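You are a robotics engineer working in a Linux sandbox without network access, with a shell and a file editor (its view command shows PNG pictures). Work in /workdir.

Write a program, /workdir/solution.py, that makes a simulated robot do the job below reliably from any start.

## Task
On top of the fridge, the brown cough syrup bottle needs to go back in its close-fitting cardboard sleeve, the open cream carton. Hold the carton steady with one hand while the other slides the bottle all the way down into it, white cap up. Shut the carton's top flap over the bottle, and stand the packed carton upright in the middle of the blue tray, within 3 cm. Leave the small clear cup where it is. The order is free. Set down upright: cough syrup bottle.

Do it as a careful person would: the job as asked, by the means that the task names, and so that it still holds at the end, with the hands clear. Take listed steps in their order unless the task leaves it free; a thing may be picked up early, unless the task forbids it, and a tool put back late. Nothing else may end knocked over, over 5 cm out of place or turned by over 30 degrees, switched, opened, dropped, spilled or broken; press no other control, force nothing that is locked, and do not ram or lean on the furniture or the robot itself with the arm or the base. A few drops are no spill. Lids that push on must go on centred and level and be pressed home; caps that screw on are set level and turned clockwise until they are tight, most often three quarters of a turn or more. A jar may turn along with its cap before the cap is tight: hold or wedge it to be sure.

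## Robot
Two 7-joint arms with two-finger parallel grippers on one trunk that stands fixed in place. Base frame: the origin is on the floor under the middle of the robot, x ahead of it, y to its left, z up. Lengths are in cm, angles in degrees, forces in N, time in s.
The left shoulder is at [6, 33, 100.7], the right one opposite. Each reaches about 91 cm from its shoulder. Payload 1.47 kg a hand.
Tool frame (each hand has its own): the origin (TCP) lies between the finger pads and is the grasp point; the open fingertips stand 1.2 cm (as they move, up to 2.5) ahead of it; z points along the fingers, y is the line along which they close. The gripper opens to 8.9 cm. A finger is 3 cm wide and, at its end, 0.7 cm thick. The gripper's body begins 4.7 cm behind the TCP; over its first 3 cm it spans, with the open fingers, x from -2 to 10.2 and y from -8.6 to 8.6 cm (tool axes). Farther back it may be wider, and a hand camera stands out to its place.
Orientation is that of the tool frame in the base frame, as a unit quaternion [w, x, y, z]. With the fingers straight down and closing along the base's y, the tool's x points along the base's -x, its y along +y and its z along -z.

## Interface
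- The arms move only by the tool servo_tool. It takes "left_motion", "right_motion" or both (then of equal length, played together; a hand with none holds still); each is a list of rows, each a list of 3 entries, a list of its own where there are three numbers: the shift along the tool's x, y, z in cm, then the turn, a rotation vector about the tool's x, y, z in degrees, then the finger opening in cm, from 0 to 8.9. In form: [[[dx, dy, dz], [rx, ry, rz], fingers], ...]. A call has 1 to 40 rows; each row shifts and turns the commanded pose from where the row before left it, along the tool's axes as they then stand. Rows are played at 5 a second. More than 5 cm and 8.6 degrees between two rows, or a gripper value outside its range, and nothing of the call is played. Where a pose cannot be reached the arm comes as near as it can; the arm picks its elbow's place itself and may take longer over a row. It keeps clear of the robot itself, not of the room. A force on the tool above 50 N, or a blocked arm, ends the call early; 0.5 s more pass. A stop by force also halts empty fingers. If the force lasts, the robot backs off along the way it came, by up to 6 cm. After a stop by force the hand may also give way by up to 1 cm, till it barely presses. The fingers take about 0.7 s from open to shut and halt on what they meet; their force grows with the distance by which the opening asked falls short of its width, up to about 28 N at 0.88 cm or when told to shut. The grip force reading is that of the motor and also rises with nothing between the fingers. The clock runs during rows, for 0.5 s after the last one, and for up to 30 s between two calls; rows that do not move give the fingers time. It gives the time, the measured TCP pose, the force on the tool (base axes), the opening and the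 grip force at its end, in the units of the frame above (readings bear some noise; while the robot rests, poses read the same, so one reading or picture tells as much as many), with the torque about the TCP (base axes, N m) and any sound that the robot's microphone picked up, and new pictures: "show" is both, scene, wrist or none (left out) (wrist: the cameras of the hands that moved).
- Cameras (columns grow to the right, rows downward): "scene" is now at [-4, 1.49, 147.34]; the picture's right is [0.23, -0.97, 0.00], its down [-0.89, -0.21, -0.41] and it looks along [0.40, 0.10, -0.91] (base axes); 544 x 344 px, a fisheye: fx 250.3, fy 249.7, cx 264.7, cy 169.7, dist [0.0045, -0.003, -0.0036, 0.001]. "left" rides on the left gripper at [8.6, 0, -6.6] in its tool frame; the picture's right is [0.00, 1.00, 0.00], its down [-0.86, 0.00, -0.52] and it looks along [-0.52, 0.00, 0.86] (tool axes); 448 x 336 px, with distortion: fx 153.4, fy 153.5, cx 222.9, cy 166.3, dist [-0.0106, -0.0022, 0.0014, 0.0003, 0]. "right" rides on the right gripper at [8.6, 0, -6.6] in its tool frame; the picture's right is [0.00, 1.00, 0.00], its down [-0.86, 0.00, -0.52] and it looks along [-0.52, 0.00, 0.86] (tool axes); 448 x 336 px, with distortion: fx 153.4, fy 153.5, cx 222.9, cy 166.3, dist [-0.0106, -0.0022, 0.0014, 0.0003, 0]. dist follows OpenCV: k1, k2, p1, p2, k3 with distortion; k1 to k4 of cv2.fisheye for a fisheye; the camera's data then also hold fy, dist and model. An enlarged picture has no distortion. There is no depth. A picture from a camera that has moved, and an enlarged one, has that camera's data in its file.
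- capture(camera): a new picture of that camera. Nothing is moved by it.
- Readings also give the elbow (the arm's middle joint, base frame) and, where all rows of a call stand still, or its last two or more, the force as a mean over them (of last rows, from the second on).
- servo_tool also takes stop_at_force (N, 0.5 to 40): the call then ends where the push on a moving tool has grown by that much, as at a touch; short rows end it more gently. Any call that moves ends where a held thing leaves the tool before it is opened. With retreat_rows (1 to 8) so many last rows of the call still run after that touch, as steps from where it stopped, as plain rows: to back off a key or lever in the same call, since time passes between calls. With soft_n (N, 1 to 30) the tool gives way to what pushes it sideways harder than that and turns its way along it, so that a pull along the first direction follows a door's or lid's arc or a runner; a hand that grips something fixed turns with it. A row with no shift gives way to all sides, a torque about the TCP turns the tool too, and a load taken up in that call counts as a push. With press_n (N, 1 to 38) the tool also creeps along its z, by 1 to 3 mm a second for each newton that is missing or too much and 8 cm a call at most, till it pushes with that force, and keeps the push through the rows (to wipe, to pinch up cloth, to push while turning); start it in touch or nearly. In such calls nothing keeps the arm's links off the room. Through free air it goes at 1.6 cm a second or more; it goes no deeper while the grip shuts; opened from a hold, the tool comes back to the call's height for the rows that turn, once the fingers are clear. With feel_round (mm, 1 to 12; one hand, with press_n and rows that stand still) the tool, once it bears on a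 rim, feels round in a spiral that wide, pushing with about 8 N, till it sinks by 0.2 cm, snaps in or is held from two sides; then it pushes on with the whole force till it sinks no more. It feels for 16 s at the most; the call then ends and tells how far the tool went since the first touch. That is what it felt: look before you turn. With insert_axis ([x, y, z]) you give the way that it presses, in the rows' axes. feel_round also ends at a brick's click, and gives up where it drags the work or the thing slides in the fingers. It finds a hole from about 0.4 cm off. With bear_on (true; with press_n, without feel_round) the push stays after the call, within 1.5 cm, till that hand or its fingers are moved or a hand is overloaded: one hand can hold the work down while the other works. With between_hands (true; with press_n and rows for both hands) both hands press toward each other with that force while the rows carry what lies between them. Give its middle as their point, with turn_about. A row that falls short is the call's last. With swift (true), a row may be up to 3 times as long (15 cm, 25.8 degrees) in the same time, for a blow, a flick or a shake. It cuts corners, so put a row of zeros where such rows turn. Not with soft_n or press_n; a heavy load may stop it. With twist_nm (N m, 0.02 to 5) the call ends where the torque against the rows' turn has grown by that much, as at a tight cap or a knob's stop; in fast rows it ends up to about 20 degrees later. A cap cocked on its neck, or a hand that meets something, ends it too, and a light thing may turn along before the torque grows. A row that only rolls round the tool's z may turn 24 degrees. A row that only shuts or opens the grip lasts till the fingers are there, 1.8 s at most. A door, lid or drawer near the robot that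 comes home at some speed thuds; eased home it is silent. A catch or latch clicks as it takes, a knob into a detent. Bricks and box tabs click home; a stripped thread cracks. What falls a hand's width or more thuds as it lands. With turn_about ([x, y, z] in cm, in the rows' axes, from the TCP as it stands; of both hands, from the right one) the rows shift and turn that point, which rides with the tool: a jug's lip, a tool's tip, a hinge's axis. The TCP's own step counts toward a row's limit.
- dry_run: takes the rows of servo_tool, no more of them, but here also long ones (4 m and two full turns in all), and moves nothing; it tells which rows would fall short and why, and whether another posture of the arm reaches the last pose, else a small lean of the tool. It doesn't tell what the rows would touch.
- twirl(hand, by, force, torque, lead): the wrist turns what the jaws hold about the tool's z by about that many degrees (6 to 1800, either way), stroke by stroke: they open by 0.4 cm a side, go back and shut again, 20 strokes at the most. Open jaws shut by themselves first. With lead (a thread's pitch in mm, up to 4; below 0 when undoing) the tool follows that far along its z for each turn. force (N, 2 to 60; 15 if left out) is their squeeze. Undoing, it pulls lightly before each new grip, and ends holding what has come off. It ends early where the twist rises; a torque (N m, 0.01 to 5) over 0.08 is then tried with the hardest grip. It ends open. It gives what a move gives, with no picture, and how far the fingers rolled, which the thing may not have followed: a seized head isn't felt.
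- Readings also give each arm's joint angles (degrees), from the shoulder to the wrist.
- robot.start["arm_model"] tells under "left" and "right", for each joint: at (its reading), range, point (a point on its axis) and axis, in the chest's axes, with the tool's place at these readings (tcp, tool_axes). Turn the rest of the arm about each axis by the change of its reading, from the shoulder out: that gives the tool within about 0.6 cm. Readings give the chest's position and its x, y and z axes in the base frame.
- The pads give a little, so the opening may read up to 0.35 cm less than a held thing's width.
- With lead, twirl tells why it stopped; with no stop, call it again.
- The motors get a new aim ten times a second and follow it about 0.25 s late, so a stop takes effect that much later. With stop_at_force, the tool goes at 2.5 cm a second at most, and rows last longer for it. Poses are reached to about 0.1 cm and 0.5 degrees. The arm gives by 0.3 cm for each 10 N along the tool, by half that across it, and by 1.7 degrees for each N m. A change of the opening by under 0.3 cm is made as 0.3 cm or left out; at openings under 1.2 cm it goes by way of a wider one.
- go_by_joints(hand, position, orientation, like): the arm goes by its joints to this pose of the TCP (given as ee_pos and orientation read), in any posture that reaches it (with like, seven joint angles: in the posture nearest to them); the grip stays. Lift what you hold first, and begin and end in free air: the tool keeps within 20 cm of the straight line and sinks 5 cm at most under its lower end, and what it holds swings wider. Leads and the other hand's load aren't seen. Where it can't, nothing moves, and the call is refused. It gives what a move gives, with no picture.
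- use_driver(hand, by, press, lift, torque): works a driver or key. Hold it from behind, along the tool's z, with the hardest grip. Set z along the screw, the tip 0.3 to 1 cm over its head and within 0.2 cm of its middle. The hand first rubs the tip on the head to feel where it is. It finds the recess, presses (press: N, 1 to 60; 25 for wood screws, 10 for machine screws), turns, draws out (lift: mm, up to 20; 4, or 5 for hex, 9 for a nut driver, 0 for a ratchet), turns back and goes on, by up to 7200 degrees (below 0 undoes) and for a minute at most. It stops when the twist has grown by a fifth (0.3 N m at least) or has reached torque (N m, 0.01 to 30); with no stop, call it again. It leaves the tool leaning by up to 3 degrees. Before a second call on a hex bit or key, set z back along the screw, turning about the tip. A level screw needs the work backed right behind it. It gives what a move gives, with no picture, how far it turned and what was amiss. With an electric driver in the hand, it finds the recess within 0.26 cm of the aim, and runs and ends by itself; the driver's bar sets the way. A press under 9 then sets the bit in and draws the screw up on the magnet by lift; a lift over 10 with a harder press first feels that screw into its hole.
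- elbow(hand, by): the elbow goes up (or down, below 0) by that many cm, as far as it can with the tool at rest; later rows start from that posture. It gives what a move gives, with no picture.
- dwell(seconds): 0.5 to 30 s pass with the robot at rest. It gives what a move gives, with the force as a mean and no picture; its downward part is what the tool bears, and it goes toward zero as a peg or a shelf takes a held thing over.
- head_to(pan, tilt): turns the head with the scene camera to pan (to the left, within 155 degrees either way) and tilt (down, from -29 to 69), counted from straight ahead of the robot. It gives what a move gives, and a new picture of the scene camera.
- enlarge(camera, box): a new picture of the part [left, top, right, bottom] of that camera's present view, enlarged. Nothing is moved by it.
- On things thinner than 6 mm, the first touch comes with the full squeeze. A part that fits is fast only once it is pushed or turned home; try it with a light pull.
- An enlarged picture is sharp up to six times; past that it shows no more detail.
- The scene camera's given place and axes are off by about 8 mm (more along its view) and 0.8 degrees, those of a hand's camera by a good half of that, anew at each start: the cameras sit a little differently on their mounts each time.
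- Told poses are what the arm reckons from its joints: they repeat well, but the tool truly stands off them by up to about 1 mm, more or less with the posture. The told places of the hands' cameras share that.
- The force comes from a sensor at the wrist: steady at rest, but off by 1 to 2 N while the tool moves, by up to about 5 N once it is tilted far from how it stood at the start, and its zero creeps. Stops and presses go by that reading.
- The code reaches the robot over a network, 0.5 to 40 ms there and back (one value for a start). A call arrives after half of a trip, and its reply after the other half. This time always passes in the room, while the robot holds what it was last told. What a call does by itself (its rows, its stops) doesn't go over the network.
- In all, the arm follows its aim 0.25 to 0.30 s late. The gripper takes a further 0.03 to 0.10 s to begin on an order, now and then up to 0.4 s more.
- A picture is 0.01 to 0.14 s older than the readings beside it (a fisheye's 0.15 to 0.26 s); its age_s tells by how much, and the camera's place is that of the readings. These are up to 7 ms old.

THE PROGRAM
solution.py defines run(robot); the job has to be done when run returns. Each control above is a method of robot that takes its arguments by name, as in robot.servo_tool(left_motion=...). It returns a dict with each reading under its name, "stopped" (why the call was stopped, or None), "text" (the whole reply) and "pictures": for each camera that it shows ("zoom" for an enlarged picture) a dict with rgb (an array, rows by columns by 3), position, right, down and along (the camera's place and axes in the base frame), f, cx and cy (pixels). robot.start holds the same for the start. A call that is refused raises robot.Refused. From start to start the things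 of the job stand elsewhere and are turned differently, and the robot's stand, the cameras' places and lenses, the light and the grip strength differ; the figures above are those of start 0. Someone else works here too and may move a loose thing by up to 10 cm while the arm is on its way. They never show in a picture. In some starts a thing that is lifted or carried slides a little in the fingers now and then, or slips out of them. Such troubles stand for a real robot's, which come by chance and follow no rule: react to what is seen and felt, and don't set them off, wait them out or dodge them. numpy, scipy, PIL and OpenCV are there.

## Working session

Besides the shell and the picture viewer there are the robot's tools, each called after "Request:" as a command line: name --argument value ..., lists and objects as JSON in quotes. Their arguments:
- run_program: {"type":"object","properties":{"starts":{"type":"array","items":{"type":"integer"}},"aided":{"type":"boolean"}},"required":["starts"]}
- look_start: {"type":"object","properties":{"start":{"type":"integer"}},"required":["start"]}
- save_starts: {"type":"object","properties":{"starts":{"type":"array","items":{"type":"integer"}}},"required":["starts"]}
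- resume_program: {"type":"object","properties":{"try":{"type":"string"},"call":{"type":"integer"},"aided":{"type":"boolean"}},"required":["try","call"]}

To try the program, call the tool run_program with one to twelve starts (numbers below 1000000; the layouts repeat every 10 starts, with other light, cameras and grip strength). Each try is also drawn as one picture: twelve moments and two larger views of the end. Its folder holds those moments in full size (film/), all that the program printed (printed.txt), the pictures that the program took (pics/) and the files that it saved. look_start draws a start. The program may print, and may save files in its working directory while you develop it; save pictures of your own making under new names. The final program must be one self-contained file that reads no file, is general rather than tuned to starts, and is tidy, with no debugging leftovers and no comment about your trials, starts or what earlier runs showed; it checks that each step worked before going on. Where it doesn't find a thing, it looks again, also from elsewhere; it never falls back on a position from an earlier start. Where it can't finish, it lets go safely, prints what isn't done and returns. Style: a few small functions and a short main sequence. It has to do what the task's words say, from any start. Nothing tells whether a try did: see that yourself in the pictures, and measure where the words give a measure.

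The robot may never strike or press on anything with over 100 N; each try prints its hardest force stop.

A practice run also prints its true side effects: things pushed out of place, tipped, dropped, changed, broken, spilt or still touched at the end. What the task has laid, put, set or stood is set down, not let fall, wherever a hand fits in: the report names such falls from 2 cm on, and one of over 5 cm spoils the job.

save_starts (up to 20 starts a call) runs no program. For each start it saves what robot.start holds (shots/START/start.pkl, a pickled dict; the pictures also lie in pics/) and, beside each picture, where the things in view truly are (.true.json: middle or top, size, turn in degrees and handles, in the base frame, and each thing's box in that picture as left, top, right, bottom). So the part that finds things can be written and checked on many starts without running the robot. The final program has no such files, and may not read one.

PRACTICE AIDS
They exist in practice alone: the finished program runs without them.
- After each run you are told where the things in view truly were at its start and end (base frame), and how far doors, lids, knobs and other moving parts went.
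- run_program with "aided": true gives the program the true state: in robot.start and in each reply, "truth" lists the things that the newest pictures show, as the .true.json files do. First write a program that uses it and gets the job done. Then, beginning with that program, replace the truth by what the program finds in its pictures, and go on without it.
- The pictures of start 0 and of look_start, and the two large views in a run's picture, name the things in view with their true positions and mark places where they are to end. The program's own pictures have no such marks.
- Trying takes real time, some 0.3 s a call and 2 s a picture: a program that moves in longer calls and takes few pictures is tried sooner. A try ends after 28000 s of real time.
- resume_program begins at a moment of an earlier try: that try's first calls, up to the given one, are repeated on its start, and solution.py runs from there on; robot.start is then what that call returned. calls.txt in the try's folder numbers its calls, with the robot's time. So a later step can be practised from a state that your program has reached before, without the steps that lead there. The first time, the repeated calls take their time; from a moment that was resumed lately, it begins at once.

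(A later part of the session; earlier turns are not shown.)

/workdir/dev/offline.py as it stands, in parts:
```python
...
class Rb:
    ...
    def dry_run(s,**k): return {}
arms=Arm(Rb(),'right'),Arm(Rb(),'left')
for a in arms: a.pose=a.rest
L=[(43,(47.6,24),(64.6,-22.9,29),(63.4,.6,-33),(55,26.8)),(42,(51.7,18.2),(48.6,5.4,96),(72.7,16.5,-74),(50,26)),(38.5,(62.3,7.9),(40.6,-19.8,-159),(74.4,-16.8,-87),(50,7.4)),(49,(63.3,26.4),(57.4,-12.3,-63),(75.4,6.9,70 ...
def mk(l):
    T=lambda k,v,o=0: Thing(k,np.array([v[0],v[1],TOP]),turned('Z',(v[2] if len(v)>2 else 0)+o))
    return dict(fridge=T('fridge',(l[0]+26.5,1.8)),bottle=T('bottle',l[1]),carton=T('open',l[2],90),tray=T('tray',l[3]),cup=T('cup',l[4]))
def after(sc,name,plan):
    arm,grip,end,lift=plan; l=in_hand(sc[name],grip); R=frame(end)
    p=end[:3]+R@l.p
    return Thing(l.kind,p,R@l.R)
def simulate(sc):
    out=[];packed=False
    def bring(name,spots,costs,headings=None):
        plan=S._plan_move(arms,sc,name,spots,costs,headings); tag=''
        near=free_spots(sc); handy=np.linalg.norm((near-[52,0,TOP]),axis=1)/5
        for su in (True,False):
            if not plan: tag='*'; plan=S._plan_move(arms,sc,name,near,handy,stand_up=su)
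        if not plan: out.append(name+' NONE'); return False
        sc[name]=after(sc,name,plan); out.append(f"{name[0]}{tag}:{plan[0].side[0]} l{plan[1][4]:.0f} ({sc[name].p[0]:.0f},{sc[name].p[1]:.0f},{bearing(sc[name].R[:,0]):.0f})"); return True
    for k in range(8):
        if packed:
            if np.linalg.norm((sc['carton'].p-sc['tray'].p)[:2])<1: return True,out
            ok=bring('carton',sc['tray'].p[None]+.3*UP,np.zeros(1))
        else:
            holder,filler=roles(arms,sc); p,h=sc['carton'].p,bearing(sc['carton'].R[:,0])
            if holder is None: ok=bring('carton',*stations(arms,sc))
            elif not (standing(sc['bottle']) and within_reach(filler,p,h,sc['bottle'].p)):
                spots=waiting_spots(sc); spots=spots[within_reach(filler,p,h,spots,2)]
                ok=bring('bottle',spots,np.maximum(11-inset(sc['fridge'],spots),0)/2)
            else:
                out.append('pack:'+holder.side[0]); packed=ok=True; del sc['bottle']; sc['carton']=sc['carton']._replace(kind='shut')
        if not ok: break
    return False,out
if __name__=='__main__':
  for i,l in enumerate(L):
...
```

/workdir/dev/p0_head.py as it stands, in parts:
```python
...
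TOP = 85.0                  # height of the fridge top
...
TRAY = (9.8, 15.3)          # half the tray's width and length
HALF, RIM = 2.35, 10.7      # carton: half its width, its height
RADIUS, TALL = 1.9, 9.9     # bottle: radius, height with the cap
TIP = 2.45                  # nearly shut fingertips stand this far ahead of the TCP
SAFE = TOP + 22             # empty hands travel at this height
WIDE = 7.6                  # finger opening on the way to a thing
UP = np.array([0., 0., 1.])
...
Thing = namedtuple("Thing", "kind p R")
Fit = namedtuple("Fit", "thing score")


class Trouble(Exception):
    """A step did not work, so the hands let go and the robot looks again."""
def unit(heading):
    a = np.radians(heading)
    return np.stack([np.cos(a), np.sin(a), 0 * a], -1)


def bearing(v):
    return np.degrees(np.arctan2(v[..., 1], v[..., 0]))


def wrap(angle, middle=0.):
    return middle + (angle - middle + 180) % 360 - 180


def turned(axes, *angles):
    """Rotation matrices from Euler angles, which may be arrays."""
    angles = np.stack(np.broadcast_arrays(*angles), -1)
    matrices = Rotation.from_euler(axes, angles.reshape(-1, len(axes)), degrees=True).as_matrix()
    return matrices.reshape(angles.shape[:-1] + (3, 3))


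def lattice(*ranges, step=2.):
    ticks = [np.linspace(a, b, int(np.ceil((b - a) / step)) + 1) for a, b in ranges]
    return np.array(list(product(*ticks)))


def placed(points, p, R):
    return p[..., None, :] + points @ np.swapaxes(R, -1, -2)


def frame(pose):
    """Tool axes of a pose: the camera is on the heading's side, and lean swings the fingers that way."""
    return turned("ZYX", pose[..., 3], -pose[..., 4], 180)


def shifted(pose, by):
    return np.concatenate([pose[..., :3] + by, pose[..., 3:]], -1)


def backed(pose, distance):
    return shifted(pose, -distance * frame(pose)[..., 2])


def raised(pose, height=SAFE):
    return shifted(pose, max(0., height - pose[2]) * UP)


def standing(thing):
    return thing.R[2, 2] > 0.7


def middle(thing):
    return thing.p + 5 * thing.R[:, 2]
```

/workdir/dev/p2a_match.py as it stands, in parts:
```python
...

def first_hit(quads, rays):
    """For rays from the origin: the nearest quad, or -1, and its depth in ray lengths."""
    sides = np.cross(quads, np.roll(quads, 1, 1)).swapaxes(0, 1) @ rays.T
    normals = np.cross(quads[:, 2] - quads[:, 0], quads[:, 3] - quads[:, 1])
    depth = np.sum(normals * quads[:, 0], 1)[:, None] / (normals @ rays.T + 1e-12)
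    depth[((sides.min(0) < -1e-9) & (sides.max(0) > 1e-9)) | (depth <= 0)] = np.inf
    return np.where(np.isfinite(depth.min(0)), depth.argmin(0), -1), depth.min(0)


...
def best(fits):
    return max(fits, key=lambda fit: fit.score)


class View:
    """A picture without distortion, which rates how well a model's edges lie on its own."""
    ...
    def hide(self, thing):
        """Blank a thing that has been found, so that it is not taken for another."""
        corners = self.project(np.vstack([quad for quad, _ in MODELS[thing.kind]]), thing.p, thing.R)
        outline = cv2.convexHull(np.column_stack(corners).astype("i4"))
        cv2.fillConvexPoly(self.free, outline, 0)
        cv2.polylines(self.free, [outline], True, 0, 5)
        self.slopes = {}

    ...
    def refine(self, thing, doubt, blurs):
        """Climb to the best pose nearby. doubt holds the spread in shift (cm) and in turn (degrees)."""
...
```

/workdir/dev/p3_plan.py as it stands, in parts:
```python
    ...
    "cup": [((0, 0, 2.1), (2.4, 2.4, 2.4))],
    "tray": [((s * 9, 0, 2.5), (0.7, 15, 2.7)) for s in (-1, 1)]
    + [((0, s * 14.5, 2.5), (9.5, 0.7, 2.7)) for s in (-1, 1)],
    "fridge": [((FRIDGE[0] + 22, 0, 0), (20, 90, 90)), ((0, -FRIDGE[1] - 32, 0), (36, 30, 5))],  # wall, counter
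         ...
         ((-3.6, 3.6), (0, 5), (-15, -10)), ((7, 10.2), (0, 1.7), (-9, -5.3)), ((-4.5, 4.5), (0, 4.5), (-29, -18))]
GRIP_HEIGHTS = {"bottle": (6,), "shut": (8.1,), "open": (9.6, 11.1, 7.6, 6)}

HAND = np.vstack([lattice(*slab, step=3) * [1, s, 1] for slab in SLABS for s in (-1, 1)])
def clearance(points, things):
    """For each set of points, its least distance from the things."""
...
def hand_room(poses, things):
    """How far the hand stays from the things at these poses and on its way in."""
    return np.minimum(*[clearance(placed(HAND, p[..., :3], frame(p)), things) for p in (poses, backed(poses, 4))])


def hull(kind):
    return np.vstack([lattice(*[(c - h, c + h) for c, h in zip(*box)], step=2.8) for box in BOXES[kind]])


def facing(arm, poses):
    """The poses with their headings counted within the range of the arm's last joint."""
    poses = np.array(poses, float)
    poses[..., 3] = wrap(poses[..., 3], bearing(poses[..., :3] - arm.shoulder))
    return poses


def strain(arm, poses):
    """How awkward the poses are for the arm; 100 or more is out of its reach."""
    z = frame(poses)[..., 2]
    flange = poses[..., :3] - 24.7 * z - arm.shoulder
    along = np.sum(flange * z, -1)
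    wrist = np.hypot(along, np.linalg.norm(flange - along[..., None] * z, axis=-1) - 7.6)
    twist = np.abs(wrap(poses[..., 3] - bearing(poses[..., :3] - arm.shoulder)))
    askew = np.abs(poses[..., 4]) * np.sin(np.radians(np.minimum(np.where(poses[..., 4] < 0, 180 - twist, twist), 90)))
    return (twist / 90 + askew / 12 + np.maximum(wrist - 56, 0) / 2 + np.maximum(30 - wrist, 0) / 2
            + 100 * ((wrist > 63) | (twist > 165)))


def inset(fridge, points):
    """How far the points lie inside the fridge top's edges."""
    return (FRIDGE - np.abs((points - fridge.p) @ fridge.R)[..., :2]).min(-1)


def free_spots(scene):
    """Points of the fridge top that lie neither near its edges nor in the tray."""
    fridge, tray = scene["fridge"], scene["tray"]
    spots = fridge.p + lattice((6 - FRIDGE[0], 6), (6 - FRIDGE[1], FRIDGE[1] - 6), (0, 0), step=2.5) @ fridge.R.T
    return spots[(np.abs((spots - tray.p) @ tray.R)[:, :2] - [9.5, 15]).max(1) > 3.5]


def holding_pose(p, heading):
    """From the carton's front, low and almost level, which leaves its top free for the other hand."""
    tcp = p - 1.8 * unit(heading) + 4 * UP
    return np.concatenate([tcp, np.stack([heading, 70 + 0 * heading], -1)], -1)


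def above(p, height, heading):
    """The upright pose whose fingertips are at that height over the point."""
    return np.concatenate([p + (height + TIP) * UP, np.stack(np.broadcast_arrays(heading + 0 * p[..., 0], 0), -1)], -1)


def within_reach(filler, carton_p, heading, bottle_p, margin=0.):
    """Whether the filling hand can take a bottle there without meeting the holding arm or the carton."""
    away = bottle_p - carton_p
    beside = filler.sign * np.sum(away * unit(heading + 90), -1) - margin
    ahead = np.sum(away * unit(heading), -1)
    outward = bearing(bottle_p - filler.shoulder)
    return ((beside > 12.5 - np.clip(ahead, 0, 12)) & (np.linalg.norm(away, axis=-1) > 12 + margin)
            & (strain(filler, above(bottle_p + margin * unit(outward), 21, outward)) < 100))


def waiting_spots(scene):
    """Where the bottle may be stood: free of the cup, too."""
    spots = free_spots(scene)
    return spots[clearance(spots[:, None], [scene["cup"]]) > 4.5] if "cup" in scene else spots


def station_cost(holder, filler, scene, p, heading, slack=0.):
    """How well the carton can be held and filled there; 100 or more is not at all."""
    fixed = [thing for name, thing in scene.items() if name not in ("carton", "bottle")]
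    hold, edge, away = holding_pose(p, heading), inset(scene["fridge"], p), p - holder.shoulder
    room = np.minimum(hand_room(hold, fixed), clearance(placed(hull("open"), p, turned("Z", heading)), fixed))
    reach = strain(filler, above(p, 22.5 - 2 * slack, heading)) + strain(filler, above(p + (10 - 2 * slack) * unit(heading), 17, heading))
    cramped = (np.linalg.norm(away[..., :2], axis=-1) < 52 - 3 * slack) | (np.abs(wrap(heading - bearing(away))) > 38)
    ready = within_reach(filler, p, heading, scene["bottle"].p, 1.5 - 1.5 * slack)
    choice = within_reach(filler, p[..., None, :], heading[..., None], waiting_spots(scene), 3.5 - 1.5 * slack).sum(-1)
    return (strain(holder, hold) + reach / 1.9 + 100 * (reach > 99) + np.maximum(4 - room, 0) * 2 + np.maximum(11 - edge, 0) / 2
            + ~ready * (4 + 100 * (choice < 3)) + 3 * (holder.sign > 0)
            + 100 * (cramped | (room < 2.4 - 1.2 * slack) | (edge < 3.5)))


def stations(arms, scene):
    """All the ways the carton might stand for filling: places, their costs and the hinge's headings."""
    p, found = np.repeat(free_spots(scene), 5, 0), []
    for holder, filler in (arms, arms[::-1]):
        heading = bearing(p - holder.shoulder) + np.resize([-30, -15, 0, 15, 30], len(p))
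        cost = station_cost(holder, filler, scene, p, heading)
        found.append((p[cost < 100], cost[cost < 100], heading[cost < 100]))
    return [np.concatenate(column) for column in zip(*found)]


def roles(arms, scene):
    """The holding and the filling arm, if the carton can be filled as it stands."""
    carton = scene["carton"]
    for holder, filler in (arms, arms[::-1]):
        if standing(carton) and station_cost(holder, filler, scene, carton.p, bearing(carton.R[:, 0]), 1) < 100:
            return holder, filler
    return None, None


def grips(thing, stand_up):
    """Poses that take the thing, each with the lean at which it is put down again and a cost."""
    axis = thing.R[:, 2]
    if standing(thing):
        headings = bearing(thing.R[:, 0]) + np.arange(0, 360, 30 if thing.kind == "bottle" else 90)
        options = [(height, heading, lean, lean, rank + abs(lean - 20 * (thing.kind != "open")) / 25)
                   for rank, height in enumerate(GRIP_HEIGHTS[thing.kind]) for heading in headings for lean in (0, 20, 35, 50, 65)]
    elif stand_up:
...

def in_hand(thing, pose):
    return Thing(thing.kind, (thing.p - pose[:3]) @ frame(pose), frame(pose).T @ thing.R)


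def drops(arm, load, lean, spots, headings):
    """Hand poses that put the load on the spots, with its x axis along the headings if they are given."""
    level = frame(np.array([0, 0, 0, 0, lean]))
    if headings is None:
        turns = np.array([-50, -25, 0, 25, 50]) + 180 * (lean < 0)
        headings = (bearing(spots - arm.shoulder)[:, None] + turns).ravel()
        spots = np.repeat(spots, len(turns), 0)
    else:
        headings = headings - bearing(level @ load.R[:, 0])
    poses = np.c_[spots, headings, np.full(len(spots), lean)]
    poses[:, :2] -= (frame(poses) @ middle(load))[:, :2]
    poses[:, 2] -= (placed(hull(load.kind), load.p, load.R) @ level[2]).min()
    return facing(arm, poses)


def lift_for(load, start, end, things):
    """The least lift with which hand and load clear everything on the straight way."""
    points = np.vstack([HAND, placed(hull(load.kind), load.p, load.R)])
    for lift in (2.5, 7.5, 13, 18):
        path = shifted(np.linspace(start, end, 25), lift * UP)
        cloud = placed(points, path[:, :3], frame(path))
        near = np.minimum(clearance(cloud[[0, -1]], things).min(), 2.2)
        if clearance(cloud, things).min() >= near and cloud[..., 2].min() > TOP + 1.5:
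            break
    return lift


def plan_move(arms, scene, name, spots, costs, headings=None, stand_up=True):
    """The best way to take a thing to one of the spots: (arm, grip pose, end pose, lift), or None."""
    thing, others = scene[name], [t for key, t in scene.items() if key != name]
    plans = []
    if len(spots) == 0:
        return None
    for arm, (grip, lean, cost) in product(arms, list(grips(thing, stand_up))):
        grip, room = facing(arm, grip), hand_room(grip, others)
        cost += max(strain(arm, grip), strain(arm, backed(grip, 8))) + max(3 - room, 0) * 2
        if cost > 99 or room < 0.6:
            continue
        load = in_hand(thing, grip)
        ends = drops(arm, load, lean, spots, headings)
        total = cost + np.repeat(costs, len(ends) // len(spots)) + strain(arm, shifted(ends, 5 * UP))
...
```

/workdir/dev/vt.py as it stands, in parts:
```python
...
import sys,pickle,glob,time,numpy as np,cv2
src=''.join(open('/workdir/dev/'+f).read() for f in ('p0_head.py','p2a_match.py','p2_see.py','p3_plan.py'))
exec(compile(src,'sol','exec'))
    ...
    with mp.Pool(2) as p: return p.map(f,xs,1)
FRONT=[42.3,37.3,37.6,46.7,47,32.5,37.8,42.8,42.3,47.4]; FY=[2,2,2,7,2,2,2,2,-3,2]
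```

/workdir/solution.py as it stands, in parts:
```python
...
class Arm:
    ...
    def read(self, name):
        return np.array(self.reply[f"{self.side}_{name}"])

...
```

```bash
cd /workdir/dev; cat > p1_arm.py <<'E'


# ---------------------------------------------------------------- arms

class Arm:
    """One arm. Each move is reckoned from the measured pose, so that errors do not add up."""

    def __init__(self, robot, side):
        self.robot, self.side, self.sign = robot, side, 1 if side == "left" else -1
        self.shoulder = np.add(robot.start["chest position"], [6, 33 * self.sign, 0])
        self.rest = np.array([35, 42 * self.sign, TOP + 32, 0, 0])
        self.lookout = np.array([42, 33 * self.sign, TOP + 32, -38 * self.sign, 58])
        self.fingers = WIDE
        self.trail = []     # the poses passed since the fingers closed on a load
        self.note(robot.start)

    def note(self, reply):
        self.R = Rotation.from_quat(np.roll(reply[f"{self.side}_orientation"], -1)).as_matrix()
        lean = np.degrees(np.arctan2(self.R[2, 0], -self.R[2, 2]))
        self.pose = facing(self, np.r_[reply[f"{self.side}_ee_pos"], bearing(self.R[:, 1]) + 90, lean])
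        self.held = reply[f"{self.side}_grip_width"] * (reply[f"{self.side}_grip_force"] > 3)
        return reply["stopped"] if "stopped" in reply else None

    def rows(self, poses, step, turn):
        rows, p, R = [], self.pose[:3], self.R
        for a, b in zip((self.pose, *poses), poses):
            count = max(np.linalg.norm((b - a)[:3]) / step, np.linalg.norm((b - a)[3:]) / turn)
            for pose in np.linspace(a, b, int(count) + 2)[1:]:
                spin = Rotation.from_matrix(R.T @ frame(pose)).as_rotvec(degrees=True)
                rows.append([(R.T @ (pose[:3] - p)).tolist(), spin.tolist(), self.fingers])
                p, R = pose[:3], frame(pose)
        return rows

    def can(self, *poses):
        reply = self.robot.dry_run(**{f"{self.side}_motion": self.rows(poses, 25, 60)})
        return f"{self.side} hand would fall short" not in reply

    def play(self, rows, pause, **options):
        """Play the rows and then that many still ones. Returns why they were stopped, if they were."""
        rows = rows + pause * [[[0, 0, 0], [0, 0, 0], self.fingers]]
        for i in range(0, len(rows), 40):
            stopped = self.note(self.robot.servo_tool(**{f"{self.side}_motion": rows[i:i + 40]}, **options))
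            if stopped:
                return stopped
        return None

    def go(self, *poses, step=4.):
        stopped = self.play(self.rows(poses, step, 7.5), 1)
        if stopped or np.linalg.norm((self.pose - poses[-1]) / [1, 1, 1, 4, 4]) > 1:
            raise Trouble(stopped or f"the {self.side} hand fell short")
        self.trail += poses

    def feel(self, *poses, step=0.3, force=4):
        """Move gently through the poses, and tell whether a touch ended the move."""
        stopped = self.play(self.rows(poses, step, 7.5), 1, stop_at_force=force)
        if stopped and "as much as was asked" not in stopped:
            raise Trouble(stopped)
        return bool(stopped)

    def grip(self, opening):
        self.fingers = opening
        self.play([], 3)

    def close_on(self, width, opening):
        self.grip(opening)
        self.trail = [self.pose]
        if abs(self.held - width) > 0.4:
            raise Trouble("the fingers closed on nothing of the right width")

    def set_down(self, height):
        """Lower the load till it stands: with the hand at that height, or higher if the load has slid."""
        goal = shifted(self.pose, (height - 1.5 - self.pose[2]) * UP)
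        for force in (4, 6):
            if not self.feel(goal, step=0.4, force=force):
                raise Trouble("nothing to stand the load on")
            if self.pose[2] < height + 0.6:
                break
        self.trail = []

    def let_go(self):
        """Open the hand and draw it back. A load in the air is first put back where it was taken."""
        with suppress(Trouble):
            if self.held > 1 and self.trail[1:]:
                self.go(*self.trail[:0:-1], step=2)
        with suppress(Trouble):
            if self.held > 1 and self.trail[1:]:
                self.set_down(self.trail[0][2])
        if self.held > 1:
            self.grip(WIDE)
        with suppress(Trouble):
            self.go(backed(self.pose, 7), step=2)

    def park(self):
        """Go beside the fridge, out of the head camera's view, with the elbow up."""
        if np.linalg.norm(self.pose - self.rest) < 2:
            return
        if self.pose[2] < SAFE or self.held > 1:
            self.let_go()
        with suppress(Trouble):
            self.go(raised(self.pose), np.r_[self.rest[:3], self.pose[3], 0])
        self.grip(WIDE)
        self.note(self.robot.go_by_joints(hand=self.side, position=self.rest[:3].tolist(),
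                                          orientation=[0, 1, 0, 0], like=[-17, -35, 0, 107, 0, 108, -17]))
E
cat > p2_see.py <<'E'


def ways(kinds, spots, upright=True):
    """The ways in which a thing may stand, or lie, with its middle over each of the spots."""
    found = []
    for kind in kinds:
        yaws = range(0, {"bottle": 1, "cup": 1, "tray": 180}.get(kind, 360) if upright else 360, 15)
        rolls = [0] if upright or kind == "bottle" else [0, 90, 180, 270]
        for spot, yaw, roll in product(spots, yaws, rolls):
            R = turned("ZYZ", yaw, 0 if upright else 90, roll)
            rest = 5 if upright else RADIUS if kind == "bottle" else HALF
            found.append(Thing(kind, np.r_[spot[:2], TOP + rest] - 5 * R[:, 2], R))
    return found


def spun(thing, angles):
    """The thing turned about the vertical through its middle by each of the angles."""
    return [Thing(thing.kind, middle(thing) - 5 * R[:, 2], R) for R in turned("Z", np.array(angles)) @ thing.R]


def find(view, kinds, fridge):
    """Search the whole fridge top for a thing; lying too, if it is not plainly standing."""
    least, blur = SIGHT[kinds[0]]
    cells = fridge.p + lattice((-16.5, 16.5), (-16.5, 16.5), (0, 0), step=16.5)
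    fit = view.locate(ways(kinds, cells), 8.5, blur)
    if fit.score < 1.5 * least and kinds[0] not in ("tray", "cup"):
        fit = best([fit, view.locate(ways(kinds, cells, upright=False), 8.5, blur)])
    if "open" in kinds:
        sides = fit.thing.R @ turned("Z", np.arange(0, 360, 90))
        fit = best(view.locate([Thing(kind, fit.thing.p, R)], 1, blur) for kind in kinds for R in sides)
    return fit.thing if fit.score > least else None


class Eyes:
    """The cameras, each with the offset by which it is found to sit beside its given place."""

    def __init__(self, robot, arms):
        self.robot, self.arms = robot, arms
        self.offsets, self.cup = {"scene": [], "left": [], "right": []}, None
        robot.head_to(pan=0, tilt=45)

    def zoom(self, camera, points):
        whole = self.robot.capture(camera=camera)["pictures"][camera]
        local = (points - whole["position"]) @ np.transpose([whole["right"], whole["down"], whole["along"]])
        off = np.linalg.norm(local[:, :2], axis=1, keepdims=True) + 1e-9
        angle = np.minimum(np.arctan2(off, local[:, 2:]), 1.3)
        at = whole["f"] * local[:, :2] / off * (angle if camera == "scene" else np.tan(angle))
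        at = np.clip(at + [whole["cx"], whole["cy"]], 0, whole["rgb"].shape[1::-1]).astype(int)
        return self.robot.enlarge(camera=camera, box=[*at.min(0).tolist(), *at.max(0).tolist()])["pictures"]["zoom"]

    def by_hand(self, arm, points):
        """A view from the hand's camera, whose true place follows from where the open fingers show."""
        fingers = Thing("fingers", arm.pose[:3], arm.R)
        picture = self.zoom(arm.side, np.vstack([points, placed(lattice((-2, 2), (-5, 5), (0, 0)), fingers.p, arm.R)]))
        if arm.fingers == WIDE:
            seen = View(picture).refine(fingers, [0.45, 0.45, 0.45, 0, 0, 0], [0.4, 0.25, 0.12, 0.06]).thing
            self.offsets[arm.side].append((fingers.p - seen.p) @ arm.R)
        return View(picture, arm.R @ np.median(self.offsets[arm.side], 0))

    def survey(self, filled):
        """Everything on the fridge top, by the head camera and, where that is not enough, by the hands'."""
        wanted = {"carton": ["shut", "open"]} if filled else {"carton": ["open"], "bottle": ["bottle"]}
        wanted.update(tray=["tray"], cup=["cup"])
        view = View(self.zoom("scene", WORKSPACE), sum(self.offsets["scene"]))
        guesses = [Thing("fridge", np.array([x, 0, TOP]), np.eye(3)) for x in (56, 66, 76)]
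        scene = {"fridge": view.locate(guesses, 9, 0.7, turn=1.5).thing}
        for arm in (*self.arms[::-1], None):
            for name, kinds in wanted.items():
                thing = scene.get(name) or find(view, kinds, scene["fridge"]) or (self.cup if name == "cup" else None)
                if thing:
                    scene[name] = thing
                    view.hide(thing)
            if arm is None or (self.offsets["scene"] and wanted.keys() <= scene.keys()):
                break
            arm.go(arm.lookout)
            view = self.by_hand(arm, WORKSPACE)
            arm.park()
            scene = self.aligned(scene, view)
        self.cup = scene.get("cup")
        for name in {"carton", "tray"} - scene.keys():
            raise Trouble(f"the {name} is not to be seen")
        return scene

    def aligned(self, scene, view):
        """The scene shifted to where a hand's camera has it, which also tells the head camera's offset."""
        fits = [(thing, view.locate([thing], 4.5, SIGHT[thing.kind][1])) for thing in scene.values() if thing.kind in SIGHT]
        shifts = [fit.thing.p - thing.p for thing, fit in fits if fit.score > SIGHT[thing.kind][0]]
        if not shifts:
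            return scene
        self.offsets["scene"].append(np.median(shifts, 0) * [1, 1, 0])
        return {name: thing._replace(p=thing.p + self.offsets["scene"][-1]) for name, thing in scene.items()}

    def inspect(self, arm, thing):
        """Find a thing again from close by."""
        least, blur = SIGHT[thing.kind]
        size, reach, angles = (22, 11, range(-45, 46, 15)) if thing.kind == "tray" else (8, 3.5, (-10, 0, 10))
        view = self.by_hand(arm, middle(thing) + lattice((-size, size), (-size, size), (-5, 7), step=size))
        fit = view.locate(spun(thing, angles), reach, 0.75 * blur)
        if fit.score < 0.7 * least:
            raise Trouble("a thing is no longer where it was seen")
        return fit.thing

    def at_mouth(self, holder, thing, reach, tilt):
        """A fine fit, by the holding hand's camera, of its carton or of the bottle's foot over that."""
        view = self.by_hand(holder, holder.pose[:3] + lattice((-4, 4), (-4, 4), (2, 10), step=8))
        guesses = [thing._replace(p=thing.p + z * UP) for z in (-0.9, -0.6, -0.3, 0, 0.3)]
        fit = view.locate(guesses, reach, 0.11, height=0.15, tilt=tilt, turn=2 * tilt)
        return fit.thing if fit.score > 2.5 else thing
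E
python3 - <<'E'
s=open('p2a_match.py').read()
s=s.replace('''

def first_hit''','''
# For each kind: the least score that counts as a find, and the blur (cm) of the search.
SIGHT = {"open": (10.5, 0.4), "shut": (10.5, 0.4), "bottle": (5.5, 0.4), "cup": (3.2, 0.4), "tray": (17, 1)}
WORKSPACE = lattice((32, 98), (-30, 35), (TOP, TOP + 12), step=33)


def first_hit''',1).replace("}\n\n# For each","}\n# For each")
open('p2a_match.py','w').write(s)

s=open('p3_plan.py').read()
blk=s[s.index("def facing"):s.index("def strain")]; s=s.replace(blk,'')
h=open('p0_head.py').read().replace("def standing(",blk+"def standing(").replace("TIP = 2.45 ","PINCH = 1.1                 # how far down the cap the fingertips reach\nTIP = 2.45 "); open('p0_head.py','w').write(h)
s=s.replace('''[((s * 9, 0, 2.5), (0.7, 15, 2.7)) for s in (-1, 1)]
    + [((0, s * 14.5, 2.5), (9.5, 0.7, 2.7)) for s in (-1, 1)],''','''[((s * 9.1, 0, 2.5), (0.7, TRAY[1], 2.6)) for s in (-1, 1)]
    + [((0, s * 14.6, 2.5), (TRAY[0], 0.7, 2.6)) for s in (-1, 1)],''').replace("- [9.5, 15]).max(1) > 3.5]","- TRAY).max(1) > 3.3]")
s=s.replace('"shut": (8.1,)','"shut": (7.4, 8.4)')
s=s.replace("    return np.minimum(*[clearance(placed(HAND, p[..., :3], frame(p)), things) for p in (poses, backed(poses, 4))])",
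"    return np.min([clearance(placed(HAND, backed(poses, d)[..., :3], frame(poses)), things) for d in (0, 4, 8)], 0)")
s=s.replace("12.5 - np.clip(ahead, 0, 12))","12.5 - np.clip(ahead, 0, 12) / 2)")
s=s.replace('''    ready = within_reach(filler, p, heading, scene["bottle"].p, 1.5 - 1.5 * slack)
''','''    ready = within_reach(filler, p, heading, scene["bottle"].p, 1.5 - 1.5 * slack) if "bottle" in scene else np.True_
''')
s=s[:s.index("def drops")]+'''def drops(arm, load, lean, spots, headings):
    """Hand poses that put the load on the spots. Headings, if given, are its hinge's or, lying, its top's."""
    level = frame(np.array([0, 0, 0, 0, lean]))
    if headings is None:
        turns = np.array([-50, -25, 0, 25, 50]) + 180 * (lean < 0)
        headings = (bearing(spots - arm.shoulder)[:, None] + turns).ravel()
        spots = np.repeat(spots, len(turns), 0)
    else:
        headings = headings - bearing(pointing(load._replace(R=level @ load.R)))
    poses = np.c_[spots, headings, np.full(len(spots), lean)]
    poses[:, :2] -= (frame(poses) @ middle(load))[:, :2]
    poses[:, 2] -= (placed(hull(load.kind), load.p, load.R) @ level[2]).min()
    return facing(arm, poses)


def route(load, start, end, others):
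    """The lowest way, straight or bent, on which hand and load stay clear even if the load slides down."""
    body, side = placed(hull(load.kind), load.p, load.R), unit(bearing(end - start) + 90)
    for lift, bend in product((5, 11, 16.5, 21), (0, 8, -8, 14, -14)):
        way = shifted(np.array([start, shifted((start + end) / 2, bend * side), end]), lift * UP)
        path = np.linspace(way[:2], way[1:], 14).reshape(-1, 5)
        hand, carried = (placed(points, path[:, :3], frame(path)) for points in (HAND, body))
        cloud = np.concatenate([hand, carried, carried - 4.5 * UP], 1)
        over_top = bend == 0 or inset(others["fridge"], way[1, :3]) > 4
        if over_top and clearance(cloud, others.values()).min() > 1.2 and cloud[..., 2].min() > TOP:
            return way
    return None


def pairings(arm, thing, others, spots, costs, headings, stand_up):
    """The arm's best ways to take the thing and put it on one of the spots: (cost, grip pose, end pose)."""
    for grip, lean, cost in grips(thing, stand_up):
        grip, room = facing(arm, grip), hand_room(grip, others)
        cost += max(strain(arm, grip), strain(arm, backed(grip, 8))) + max(3 - room, 0) * 2
        if cost > 99 or room < 0.6:
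            continue
        load = in_hand(thing, grip)
        ends = drops(arm, load, lean, spots, headings)
        total = cost + np.repeat(costs, len(ends) // len(spots)) + strain(arm, shifted(ends, 8 * UP))
        order = np.argsort(total)[:150]
        ends, total = ends[order], total[order]
        cloud = placed(placed(hull(thing.kind), load.p, load.R), ends[:, :3], frame(ends))
        room = np.minimum(hand_room(ends, others), clearance(cloud, others))
        total += np.maximum(4 - room, 0) * 2 + 100 * (room < 1.3)
        yield from [(total[i], grip, ends[i]) for i in np.argsort(total)[:2] if total[i] < 100]


def plan_move(arms, scene, name, spots, costs, headings=None, stand_up=True):
    """The best way to take a thing to one of the spots: (arm, grip pose, way, end pose), or None."""
    thing, others = scene[name], {key: other for key, other in scene.items() if key != name}
    options = [(*option, arm) for arm in arms if len(spots)
               for option in pairings(arm, thing, others.values(), spots, costs, headings, stand_up)]
    plans = []
    for cost, grip, end, arm in sorted(options, key=lambda option: option[0])[:24]:
        way = route(in_hand(thing, grip), grip, end, others)
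        if way is not None:
            plans.append((cost + (way[0, 2] - grip[2]) / 3, arm, grip, way, end))
    for _, arm, grip, way, end in sorted(plans, key=lambda plan: plan[0]):
        if arm.can(*way_in(grip), *way, end, backed(end, 7)):
            return arm, grip, way, end
    return None
'''
s=s.replace('''def in_hand(''','''def way_in(grip):
    return raised(backed(grip, 8)), backed(grip, 8), backed(grip, 4.5), grip


def in_hand(''')
open('p3_plan.py','w').write(s)
h=open('p0_head.py').read().replace('''def middle(thing)''','''def pointing(thing):
    """The level axis that tells how a thing is turned."""
    return thing.R[:, 0 if standing(thing) else 2]


def middle(thing)'''); open('p0_head.py','w').write(h)
E
cat > p4_job.py <<'E'


# ---------------------------------------------------------------- the job

def approach(eyes, arm, thing, grip):
    """Bring the open hand round the thing, steered by the hand's camera. Returns the thing as seen."""
    arm.go(way_in(grip)[0])
    for leg in range(3):
        seen = eyes.inspect(arm, thing)
        is_round = thing.kind == "bottle" and standing(thing)
        turn = 0. if is_round else wrap(bearing(pointing(seen)) - bearing(pointing(thing)))
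        grip = np.r_[middle(seen) + turned("Z", turn) @ (grip[:3] - middle(thing)), grip[3] + turn, grip[4]]
        thing = seen
        if arm.feel(*way_in(grip)[leg:leg + 2], step=1):
            raise Trouble("the hand met something on its way in")
    return thing


def move(eyes, scene, name, arm, grip, way, end):
    """Carry a thing as planned and set it down by touch."""
    approach(eyes, arm, scene[name], grip)
    if name == "bottle":
        arm.close_on(2 * RADIUS, 0)
    else:
        arm.close_on(2 * HALF, 2 * HALF - 0.55)
    arm.go(raised(arm.pose, way[0, 2]), step=1.2)
    arm.go(*way[1:], step=2)
    if np.linalg.norm((end[:3] - scene["tray"].p)[:2]) < 6:
        shift = (eyes.inspect(arm, scene["tray"]).p - scene["tray"].p) * [1, 1, 0]
        end = shifted(end, shift)
        arm.go(shifted(way[2], shift), step=1.2)
    arm.go(shifted(end, 5 * UP), step=1.2)
    arm.set_down(end[2])


def bring(eyes, arms, scene, name, spots, costs, headings=None):
    """Stand a thing on one of the spots or, where no one grip does that, get it within easy reach first."""
    near = free_spots(scene)
    far = np.linalg.norm(near - [52, 0, TOP], axis=1) / 5
    plan = plan_move(arms, scene, name, spots, costs, headings) or plan_move(arms, scene, name, near, far)
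    if plan is None and not standing(scene[name]):
        tops = np.resize([130, 180, 230], 3 * len(near))
        plan = plan_move(arms, scene, name, np.repeat(near, 3, 0), np.repeat(far, 3), tops, stand_up=False)
    if plan is None:
        raise Trouble(f"there is no way to take the {name}")
    move(eyes, scene, name, *plan)


def arrange(eyes, arms, scene):
    """Returns the holding and the filling arm if all stands ready for them; else moves one thing."""
    holder, filler = roles(arms, scene)
    carton, bottle = scene["carton"], scene.get("bottle")
    station = carton.p, bearing(carton.R[:, 0])
    if holder is None:
        bring(eyes, arms, scene, "carton", *stations(arms, scene))
    elif bottle and not (standing(bottle) and within_reach(filler, *station, bottle.p)):
        spots = waiting_spots(scene)
        spots = spots[within_reach(filler, *station, spots, 2)]
        bring(eyes, arms, scene, "bottle", spots, np.maximum(11 - inset(scene["fridge"], spots), 0) / 2)
    else:
        return holder, filler
    return None, None


def hold_carton(eyes, holder, carton):
    """Grip the carton where it stands. Returns it, placed by its mouth as that is now seen."""
    carton = approach(eyes, holder, carton, facing(holder, holding_pose(carton.p, bearing(carton.R[:, 0]))))
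    holder.close_on(2 * HALF, 2 * HALF - 0.4)
    carton = eyes.at_mouth(holder, carton, tilt=1)
    mouth = carton.p + RIM * carton.R[:, 2]
    return Thing("open", np.r_[mouth[:2], TOP], turned("Z", bearing(carton.R[:, 0])))


def take_bottle(eyes, arm, scene, heading):
    """Take the bottle by its cap from straight above."""
    bottle, others = scene["bottle"], [thing for name, thing in scene.items() if name != "bottle"]
    poses = facing(arm, above(np.tile(bottle.p, (5, 1)), TALL - PINCH, heading + np.array([0, -30, 30, -60, 60])))
    approach(eyes, arm, bottle, poses[np.argmax(np.minimum(hand_room(poses, others), 3) - strain(arm, poses))])
    arm.close_on(2.9, 0)


def slide_in(eyes, holder, arm, carton):
    """Line the bottle up over the held carton by the holding hand's camera and lower it in."""
    hang = TIP + TALL - PINCH
    over = facing(arm, above(carton.p, RIM + 2.2 + TALL - PINCH, bearing(carton.R[:, 0])))
    arm.go(raised(arm.pose, over[2]), step=1.2)
    arm.go(shifted(over, 8 * arm.sign * carton.R[:, 1]), over, step=2)
    for nudge in (0, 0.2, -0.2):
        arm.feel(shifted(over, -1.4 * UP))
        for _ in range(3):
            foot = eyes.at_mouth(holder, Thing("bottle", arm.pose[:3] - hang * UP, np.eye(3)), tilt=0).p
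            miss = carton.p + (RIM + 0.8) * UP + nudge * carton.R[:, 0] - foot
            arm.feel(shifted(arm.pose, miss))
            if np.linalg.norm(miss[:2]) < 0.15:
                break
        arm.feel(shifted(arm.pose, (TOP + RIM + TIP - 0.4 - arm.pose[2]) * UP))
        if arm.pose[2] < TOP + RIM + TIP + 0.5:
            arm.grip(3.4)
            return
        arm.go(raised(arm.pose, over[2]), step=1)
    raise Trouble("the bottle does not go in")


def press_home(arm, carton):
    """Feel for the cap with shut fingers and push on it. Tells whether the bottle is right down inside."""
    def at(height):
        return facing(arm, above(carton.p, height, bearing(carton.R[:, 0])))

    if np.linalg.norm((arm.pose - at(0))[:2]) > 3:
        arm.go(at(RIM + 9))
    arm.go(at(RIM + 2.5))
    arm.grip(0)
    return arm.feel(at(TALL - 0.6), force=5) and arm.pose[2] - TIP < TOP + RIM + 0.1


def shut_flap(arm, carton):
    """Sweep the flap over from behind with shut fingers and press it down till its tongue is home."""
    def at(along, height):
        return facing(arm, above(carton.p + along * carton.R[:, 0], RIM + height, bearing(carton.R[:, 0])))

    arm.go(at(0, 6.3), at(8, 6.3), at(8, 2.4))
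    arm.go(at(0.7, 2.4), step=0.8)
    if not arm.feel(at(0.7, -0.5)) or arm.pose[2] - TIP > TOP + RIM + 0.5:
        raise Trouble("the flap did not go down flat")


def fill(eyes, scene, holder, filler):
    """Hold the carton and put the bottle in. Returns the carton, and whether the bottle is felt in it."""
    carton = hold_carton(eyes, holder, scene["carton"])
    if "bottle" in scene:
        take_bottle(eyes, filler, scene, bearing(carton.R[:, 0]))
        slide_in(eyes, holder, filler, carton)
    return carton, press_home(filler, carton)


def in_tray(scene):
    return standing(scene["carton"]) and np.linalg.norm((scene["carton"].p - scene["tray"].p)[:2]) < 2


def clear_hands(arms):
    for arm in sorted(arms, key=lambda arm: -arm.pose[2]):
        arm.park()


def run(robot):
    arms = Arm(robot, "right"), Arm(robot, "left")
    eyes = Eyes(robot, arms)
    filled = set_down = False
    for _ in range(16):
        try:
            clear_hands(arms)
            scene = eyes.survey(filled)
            if scene["carton"].kind == "open":
                holder, filler = arrange(eyes, arms, scene)
                if holder:
                    carton, filled = fill(eyes, scene, holder, filler)
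                    if filled:
                        shut_flap(filler, carton)
            elif set_down and in_tray(scene):
                print("Done: the packed carton stands in the middle of the tray.")
                return
            else:
                set_down = False
                bring(eyes, arms, scene, "carton", scene["tray"].p[None] + 0.3 * UP, np.zeros(1))
                set_down = True
        except (Trouble, robot.Refused) as trouble:
            print("Looking again:", trouble)
    with suppress(robot.Refused):
        clear_hands(arms)
    print("Not done:", "the shut carton does not stand in the tray." if filled else "the bottle is not in the carton.")
E
sed -i 's/def at_mouth(self, holder, thing, reach, tilt)/def at_mouth(self, holder, thing, tilt)/; s/view.locate(guesses, reach, 0.11,/view.locate(guesses, 0.8, 0.11,/' p2_see.py
cat > build.sh <<'E'
#!/bin/bash
cd /workdir/dev; cat p0_head.py p1_arm.py p2a_match.py p2_see.py p3_plan.py p4_job.py "$@" > ../solution.py; python3 -c "import ast;ast.parse(open('../solution.py').read())"
E
cat > shim_log.py <<'E'


# ======== dev logging
import pickle, time, traceback
np.set_printoptions(precision=2, suppress=True, linewidth=200)
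_LOG = open('log.txt', 'w')
def log(*a): _print(*a, file=_LOG, flush=True)
def tstr(t): return f"{t.kind}({middle(t)[0]:.1f},{middle(t)[1]:.1f},{bearing(pointing(t)):.0f}{'' if standing(t) else ' LYING'})"
class Spy:
    def __init__(s, robot): s._r = robot; s.start = robot.start; s.Refused = robot.Refused; s.n = 0
    def __getattr__(s, name):
        def call(**kw):
            s.n += 1
            r = getattr(s._r, name)(**kw)
            who = '<'.join([f.name for f in traceback.extract_stack()[-2::-1] if f.name not in ('go', 'run', 'call', 'play')][:2])
            h = kw.get('hand') or ('left' if 'left_motion' in kw else 'right')
            if name in ('servo_tool', 'go_by_joints'):
                R = Rotation.from_quat(np.roll(r[h + '_orientation'], -1)).as_matrix()
                st = (r['stopped'] or '').replace('the force on the tool changed by as much as was asked', 'TOUCH').split(';')[0].split('): ')[-1]
                ex = {k: v for k, v in r.items() if k == 'heard' or 'out of reach' in k}
                log(f"#{s.n} {r['clock']:.0f}s {who} {h[0]} {np.array(r[h+'_ee_pos'])} h{bearing(R[:,1])+90:.0f} l{np.degrees(np.arctan2(R[2,0],-R[2,2])):.1f} F{r[h+'_force']} w{r[h+'_grip_width']} g{r[h+'_grip_force']} j{np.round(r[h+'_joint angles']).astype(int).tolist()}", st, ex or '')
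            if name == 'dry_run' and 'short' in r['text']: log(f"#{s.n} dry", r['text'][:170])
            return r
        return call
_plan_move = plan_move
def plan_move(arms, scene, name, *a, **k):
    t = time.time(); plan = _plan_move(arms, scene, name, *a, **k)
    log('PLAN', name, plan and (plan[0].side, plan[1], plan[3], 'lift', round(float(plan[2][0, 2] - plan[1][2]), 1), 'bend', round(float(np.linalg.norm(plan[2][1, :2] - plan[2][::2, :2].mean(0))))), f'{time.time()-t:.1f}s'); return plan
_print = print
def print(*a, **k):
    log('PRINT', *a); _print(' '.join(map(str, a))[:90])
_SAVED = []
_zoom = Eyes.zoom
def zoom(s, camera, points):
    pic = _zoom(s, camera, points); _SAVED.append(s.robot.n)
    pickle.dump(dict(pic=pic, n=s.robot.n), open(f'z{s.robot.n:03d}_{camera}.pkl', 'wb')); return pic
Eyes.zoom = zoom
_locate = View.locate
def locate(s, guesses, reach, blur, *a, **k):
    fit = _locate(s, guesses, reach, blur, *a, **k); who = [f.name for f in traceback.extract_stack()[-2::-1] if f.name[0] != '<'][0]
    if who != 'best': log(f'   z{_SAVED[-1]} {who} {tstr(fit.thing)} {fit.score:.1f}', fit.thing.p if who == 'at_mouth' else '')
    pickle.dump((s.eye, tuple(fit.thing), float(fit.score), who), open(f'z{_SAVED[-1]:03d}.fits', 'ab')); return fit
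View.locate = locate
_survey = Eyes.survey
def survey(s, filled):
    scene = _survey(s, filled); log('SCENE', *[tstr(t) for t in scene.values()], {k: np.median(v, 0) for k, v in s.offsets.items() if v}); return scene
Eyes.survey = survey
_run = run
def run(robot): _run(Spy(robot))
E
./build.sh shim_log.py
python3 - <<'E'
s=open('/workdir/dev/offline.py').read()
s=s.replace("arm,grip,end,lift=plan","arm,grip,way,end=plan").replace("for a in arms: a.pose=a.rest","for a in arms: a.pose=a.rest; a.R=frame(a.rest)")
a=s.index("def simulate"); b=s.index("if __name__")
s=s[:a]+'''def simulate(sc):
    out=[]
    def mv(eyes,scene,name,*plan):
        sc[name]=after(sc,name,plan); w=plan[2]
        out.append(f"{name[0]}:{plan[0].side[0]} l{plan[1][4]:.0f} up{w[0,2]-plan[1][2]:.0f}{'~' if np.linalg.norm(w[1,:2]-w[::2,:2].mean(0))>1 else ''} {tstr(sc[name])[len(sc[name].kind):]}")
    S.move=mv
    for k in range(8):
        try:
            if sc['carton'].kind=='shut':
                if in_tray(sc): return True,out
                bring(None,arms,sc,'carton',sc['tray'].p[None]+.3*UP,np.zeros(1))
            else:
                h,f=arrange(None,arms,sc)
                if h: out.append('pack:'+h.side[0]); sc.pop('bottle',0); sc['carton']=sc['carton']._replace(kind='shut')
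        except Trouble as t: out.append(str(t)); break
    return False,out
'''+s[b:]
s=s.replace("def mk(l):","FRONT=[42.3,37.3,37.6,46.7,47,32.5,37.8,42.8,42.3,47.4]; FY=[2,2,2,7,2,2,2,2,-3,2]\ndef mk(l):").replace("(l[0]+26.5,1.8)","(FRONT[L.index(l)]+26.5,FY[L.index(l)])")
open('/workdir/dev/offline.py','w').write(s)
E
OMP_NUM_THREADS=1 python3 offline.py
```

```text
0 True ['c:r l0 up11 (48.3,9.1,30)', 'pack:r', 'c:l l20 up11 (63.4,0.6,61)'] 1.1
1 True ['c:l l0 up5 (50.5,4.4,40)', 'pack:r', 'c:l l20 up11 (72.7,16.5,76)'] 1.6
2 True ['c:r l0 up5 (48.4,-2.8,35)', 'b:l l0 up5 (55.6,18.6,14)', 'pack:r', 'c:r l35 up11 (74.4,-16.8,13)'] 2.7
3 True ['c:r l0 up5 (52.7,-2.5,33)', 'pack:r', 'c:l l35 up11 (75.4,6.9,69)'] 1.2
4 True ['c:r l0 up5 (57.8,4.4,51)', 'b:l l0 up16 (53.0,23.4,108)', 'pack:r', 'c:l l50 up11 (83.4,9.2,73)'] 2.1
5 True ['c:r l0 up5 (45.7,6.8,15)', 'pack:r', 'c:r l20 up11 (61.9,-8.3,24)'] 1.5
6 True ['c:r l0 up5 (48.6,4.4,41)', 'pack:r', 'c:r l35 up11 (72.8,-2.4,25)'] 2.4
7 True ['c:r l65 up11 (56.0,6.8,53)', 'b:l l0 up16 (51.2,21.0,75)', 'pack:r', 'c:l l50 up11 (80.4,2.0,67)'] 2.5
8 True ['c:r l0 up5 (50.7,-0.6,66)', 'pack:r', 'c:r l50 up11 (76.4,3.1,27)'] 1.3
9 True ['c:l l0 up5 (55.8,6.8,39)', 'b:l l35 up11 (55.8,21.0,-14)', 'pack:r', 'c:r l50 up11 (81.4,-2.9,22)'] 1.7
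```

```bash
cd /workdir/dev; python3 - <<'E'
s=open('p3_plan.py').read()
old=s[s.index("def stations"):s.index("def roles")]
s=s.replace(old,'''def stations(arms, scene):
    """Where the carton might stand for filling, best first: places, costs, the hinge's headings, filling arms."""
    p = np.repeat(free_spots(scene), 5, 0)
    for slack in (0, 0.6):
        found = []
        for holder, filler in (arms, arms[::-1]):
            heading = bearing(p - holder.shoulder) + np.resize([-30, -15, 0, 15, 30], len(p))
            cost = station_cost(holder, filler, scene, p, heading, slack)
            found += [(p[i], cost[i], heading[i], filler) for i in np.flatnonzero(cost < 100)]
        if found:
            return [np.array(column) for column in zip(*sorted(found, key=lambda station: station[1]))]
    raise Trouble("there is no room to fill the carton")


def bottle_places(filler, scene, p, heading):
    """Where the bottle should wait for a carton there, with costs; None if it needs no moving."""
    bottle = scene.get("bottle")
    if not bottle or (standing(bottle) and within_reach(filler, p, heading, bottle.p)):
        return None
    spots = waiting_spots(scene)
    margins = np.sum([within_reach(filler, p, heading, spots, margin) for margin in (1, 2, 3)], 0)
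    costs = np.maximum(11 - inset(scene["fridge"], spots), 0) / 2 + 3 * (3 - margins)
    return spots[margins > 0], costs[margins > 0]


''')
s+='''

def plan_towards(arms, scene, name, spots, costs, headings=None):
    """A move that stands the thing on one of the spots or, where no one grip does, within easy reach."""
    near = free_spots(scene)
    far = np.linalg.norm(near - [52, 0, TOP], axis=1) / 5
    plan = plan_move(arms, scene, name, spots, costs, headings) or plan_move(arms, scene, name, near, far)
    if not plan and not standing(scene[name]):
        tops = np.resize([130, 180, 230], 3 * len(near))
        plan = plan_move(arms, scene, name, np.repeat(near, 3, 0), np.repeat(far, 3), tops, stand_up=False)
    if not plan:
        raise Trouble(f"there is no way to take the {name}")
    return plan


def plan_arranging(arms, scene):
    """The next move that gets carton and bottle ready for filling, or None if they are."""
    holder, filler = roles(arms, scene)
    if holder:
        places = bottle_places(filler, scene, scene["carton"].p, bearing(scene["carton"].R[:, 0]))
        return places and plan_towards(arms, scene, "bottle", *places)
    spots, costs, headings, fillers = stations(arms, scene)
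    places = bottle_places(fillers[0], scene, spots[0], headings[0])
    return (places and plan_move(arms, scene, "bottle", *places)) or plan_towards(arms, scene, "carton", spots, costs, headings)
'''
s=s.replace('''one of the spots: (arm, grip pose, way, end pose), or None."""''','''one of the spots, or None."""''').replace("            return arm, grip, way, end\n","            return Plan(name, arm, grip, way, end)\n")
open('p3_plan.py','w').write(s)
h=open('p0_head.py').read().replace('''Fit = namedtuple("Fit", "thing score")
''','''Fit = namedtuple("Fit", "thing score")
Plan = namedtuple("Plan", "name arm grip way end")    # a move: the poses at which it grips, passes and ends
'''); open('p0_head.py','w').write(h)
s=open('p4_job.py').read()
s=s.replace(s[s.index("def bring"):s.index("def hold_carton")],'')
s=s.replace("def move(eyes, scene, name, arm, grip, way, end):","def move(eyes, scene, plan):").replace('''    approach(eyes, arm, scene[name], grip)
    if name''','''    name, arm, grip, way, end = plan
    approach(eyes, arm, scene[name], grip)
    if name''')
s=s.replace(s[s.index('            if scene["carton"].kind == "open":'):s.index("        except (Trouble")],'''            if scene["carton"].kind == "shut":
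                if set_down and in_tray(scene):
                    print("Done: the packed carton stands in the middle of the tray.")
                    return
                set_down = False
                move(eyes, scene, plan_towards(arms, scene, "carton", scene["tray"].p[None] + 0.3 * UP, [0]))
                set_down = True
            elif plan := plan_arranging(arms, scene):
                move(eyes, scene, plan)
            else:
                holder, filler = roles(arms, scene)
                carton, filled = fill(eyes, scene, holder, filler)
                if filled:
                    shut_flap(filler, carton)
''')
open('p4_job.py','w').write(s)
s=open('shim_log.py').read()
s=s.replace("plan and (plan[0].side, plan[1], plan[3], 'lift', round(float(plan[2][0, 2] - plan[1][2]), 1), 'bend', round(float(np.linalg.norm(plan[2][1, :2] - plan[2][::2, :2].mean(0)))))","plan and (plan.arm.side, plan.grip, plan.end, 'lift', round(float(plan.way[0, 2] - plan.grip[2]), 1), 'bend', round(float(np.linalg.norm(plan.way[1, :2] - plan.way[::2, :2].mean(0)))))")
open('shim_log.py','w').write(s)
s=open('offline.py').read()
a=s.index("def after"); b=s.index("if __name__")
s=s[:a]+'''def simulate(sc):
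    out=[]; sc=dict(sc)
    for k in range(8):
        try:
            if sc['carton'].kind=='shut':
                if in_tray(sc): return True,out
                plan=plan_towards(arms,sc,'carton',sc['tray'].p[None]+.3*UP,[0])
            else: plan=plan_arranging(arms,sc)
        except Trouble as t: out.append(str(t)); break
        if not plan:
            out.append('pack:'+roles(arms,sc)[0].side[0]); sc.pop('bottle',0); sc['carton']=sc['carton']._replace(kind='shut'); continue
        name,arm,grip,w,end=plan; l=in_hand(sc[name],grip); R=frame(end); sc[name]=Thing(l.kind,end[:3]+R@l.p,R@l.R)
        out.append(f"{name[0]}:{arm.side[0]} l{grip[4]:.0f} up{w[0,2]-grip[2]:.0f}{'~' if np.linalg.norm(w[1,:2]-w[::2,:2].mean(0))>1 else ''} {tstr(sc[name])[len(sc[name].kind):]}")
    return False,out
'''+s[b:]
open('offline.py','w').write(s)
E
./build.sh shim_log.py; OMP_NUM_THREADS=1 python3 offline.py
```

```text
0 True ['c:r l0 up11 (48.3,9.1,30)', 'pack:r', 'c:l l20 up11 (63.4,0.6,61)'] 1.2
1 True ['c:l l0 up5 (50.5,4.4,40)', 'pack:r', 'c:l l20 up11 (72.7,16.5,76)'] 1.7
2 True ['b:r l50 up5 (58.1,16.3,13)', 'c:r l0 up5 (48.4,-2.8,35)', 'pack:r', 'c:r l35 up11 (74.4,-16.8,13)'] 4.3
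3 True ['c:r l0 up5 (52.7,-2.5,33)', 'pack:r', 'c:l l35 up11 (75.4,6.9,69)'] 1.3
4 True ['b:l l0 up5 (53.0,23.4,18)', 'c:r l0 up5 (53.0,-0.4,50)', 'pack:r', 'c:l l50 up11 (83.4,9.2,73)'] 2.6
5 True ['c:r l0 up5 (45.7,6.8,15)', 'pack:r', 'c:r l20 up11 (61.9,-8.3,24)'] 1.6
6 True ['c:r l0 up5 (48.6,4.4,41)', 'pack:r', 'c:r l35 up11 (72.8,-2.4,25)'] 2.4
7 True ['b:l l0 up5 (48.8,21.0,14)', 'c:r l65 up5~ (53.6,2.0,66)', 'pack:r', 'c:l l50 up11 (80.4,2.0,67)'] 2.7
8 True ['c:r l0 up5 (50.7,-0.6,66)', 'pack:r', 'c:r l50 up11 (76.4,3.1,27)'] 1.3
9 True ['b:l l35 up11 (53.4,23.4,-11)', 'c:l l0 up5 (55.8,9.1,40)', 'pack:r', 'c:r l50 up11 (81.4,-2.9,22)'] 2.2
```

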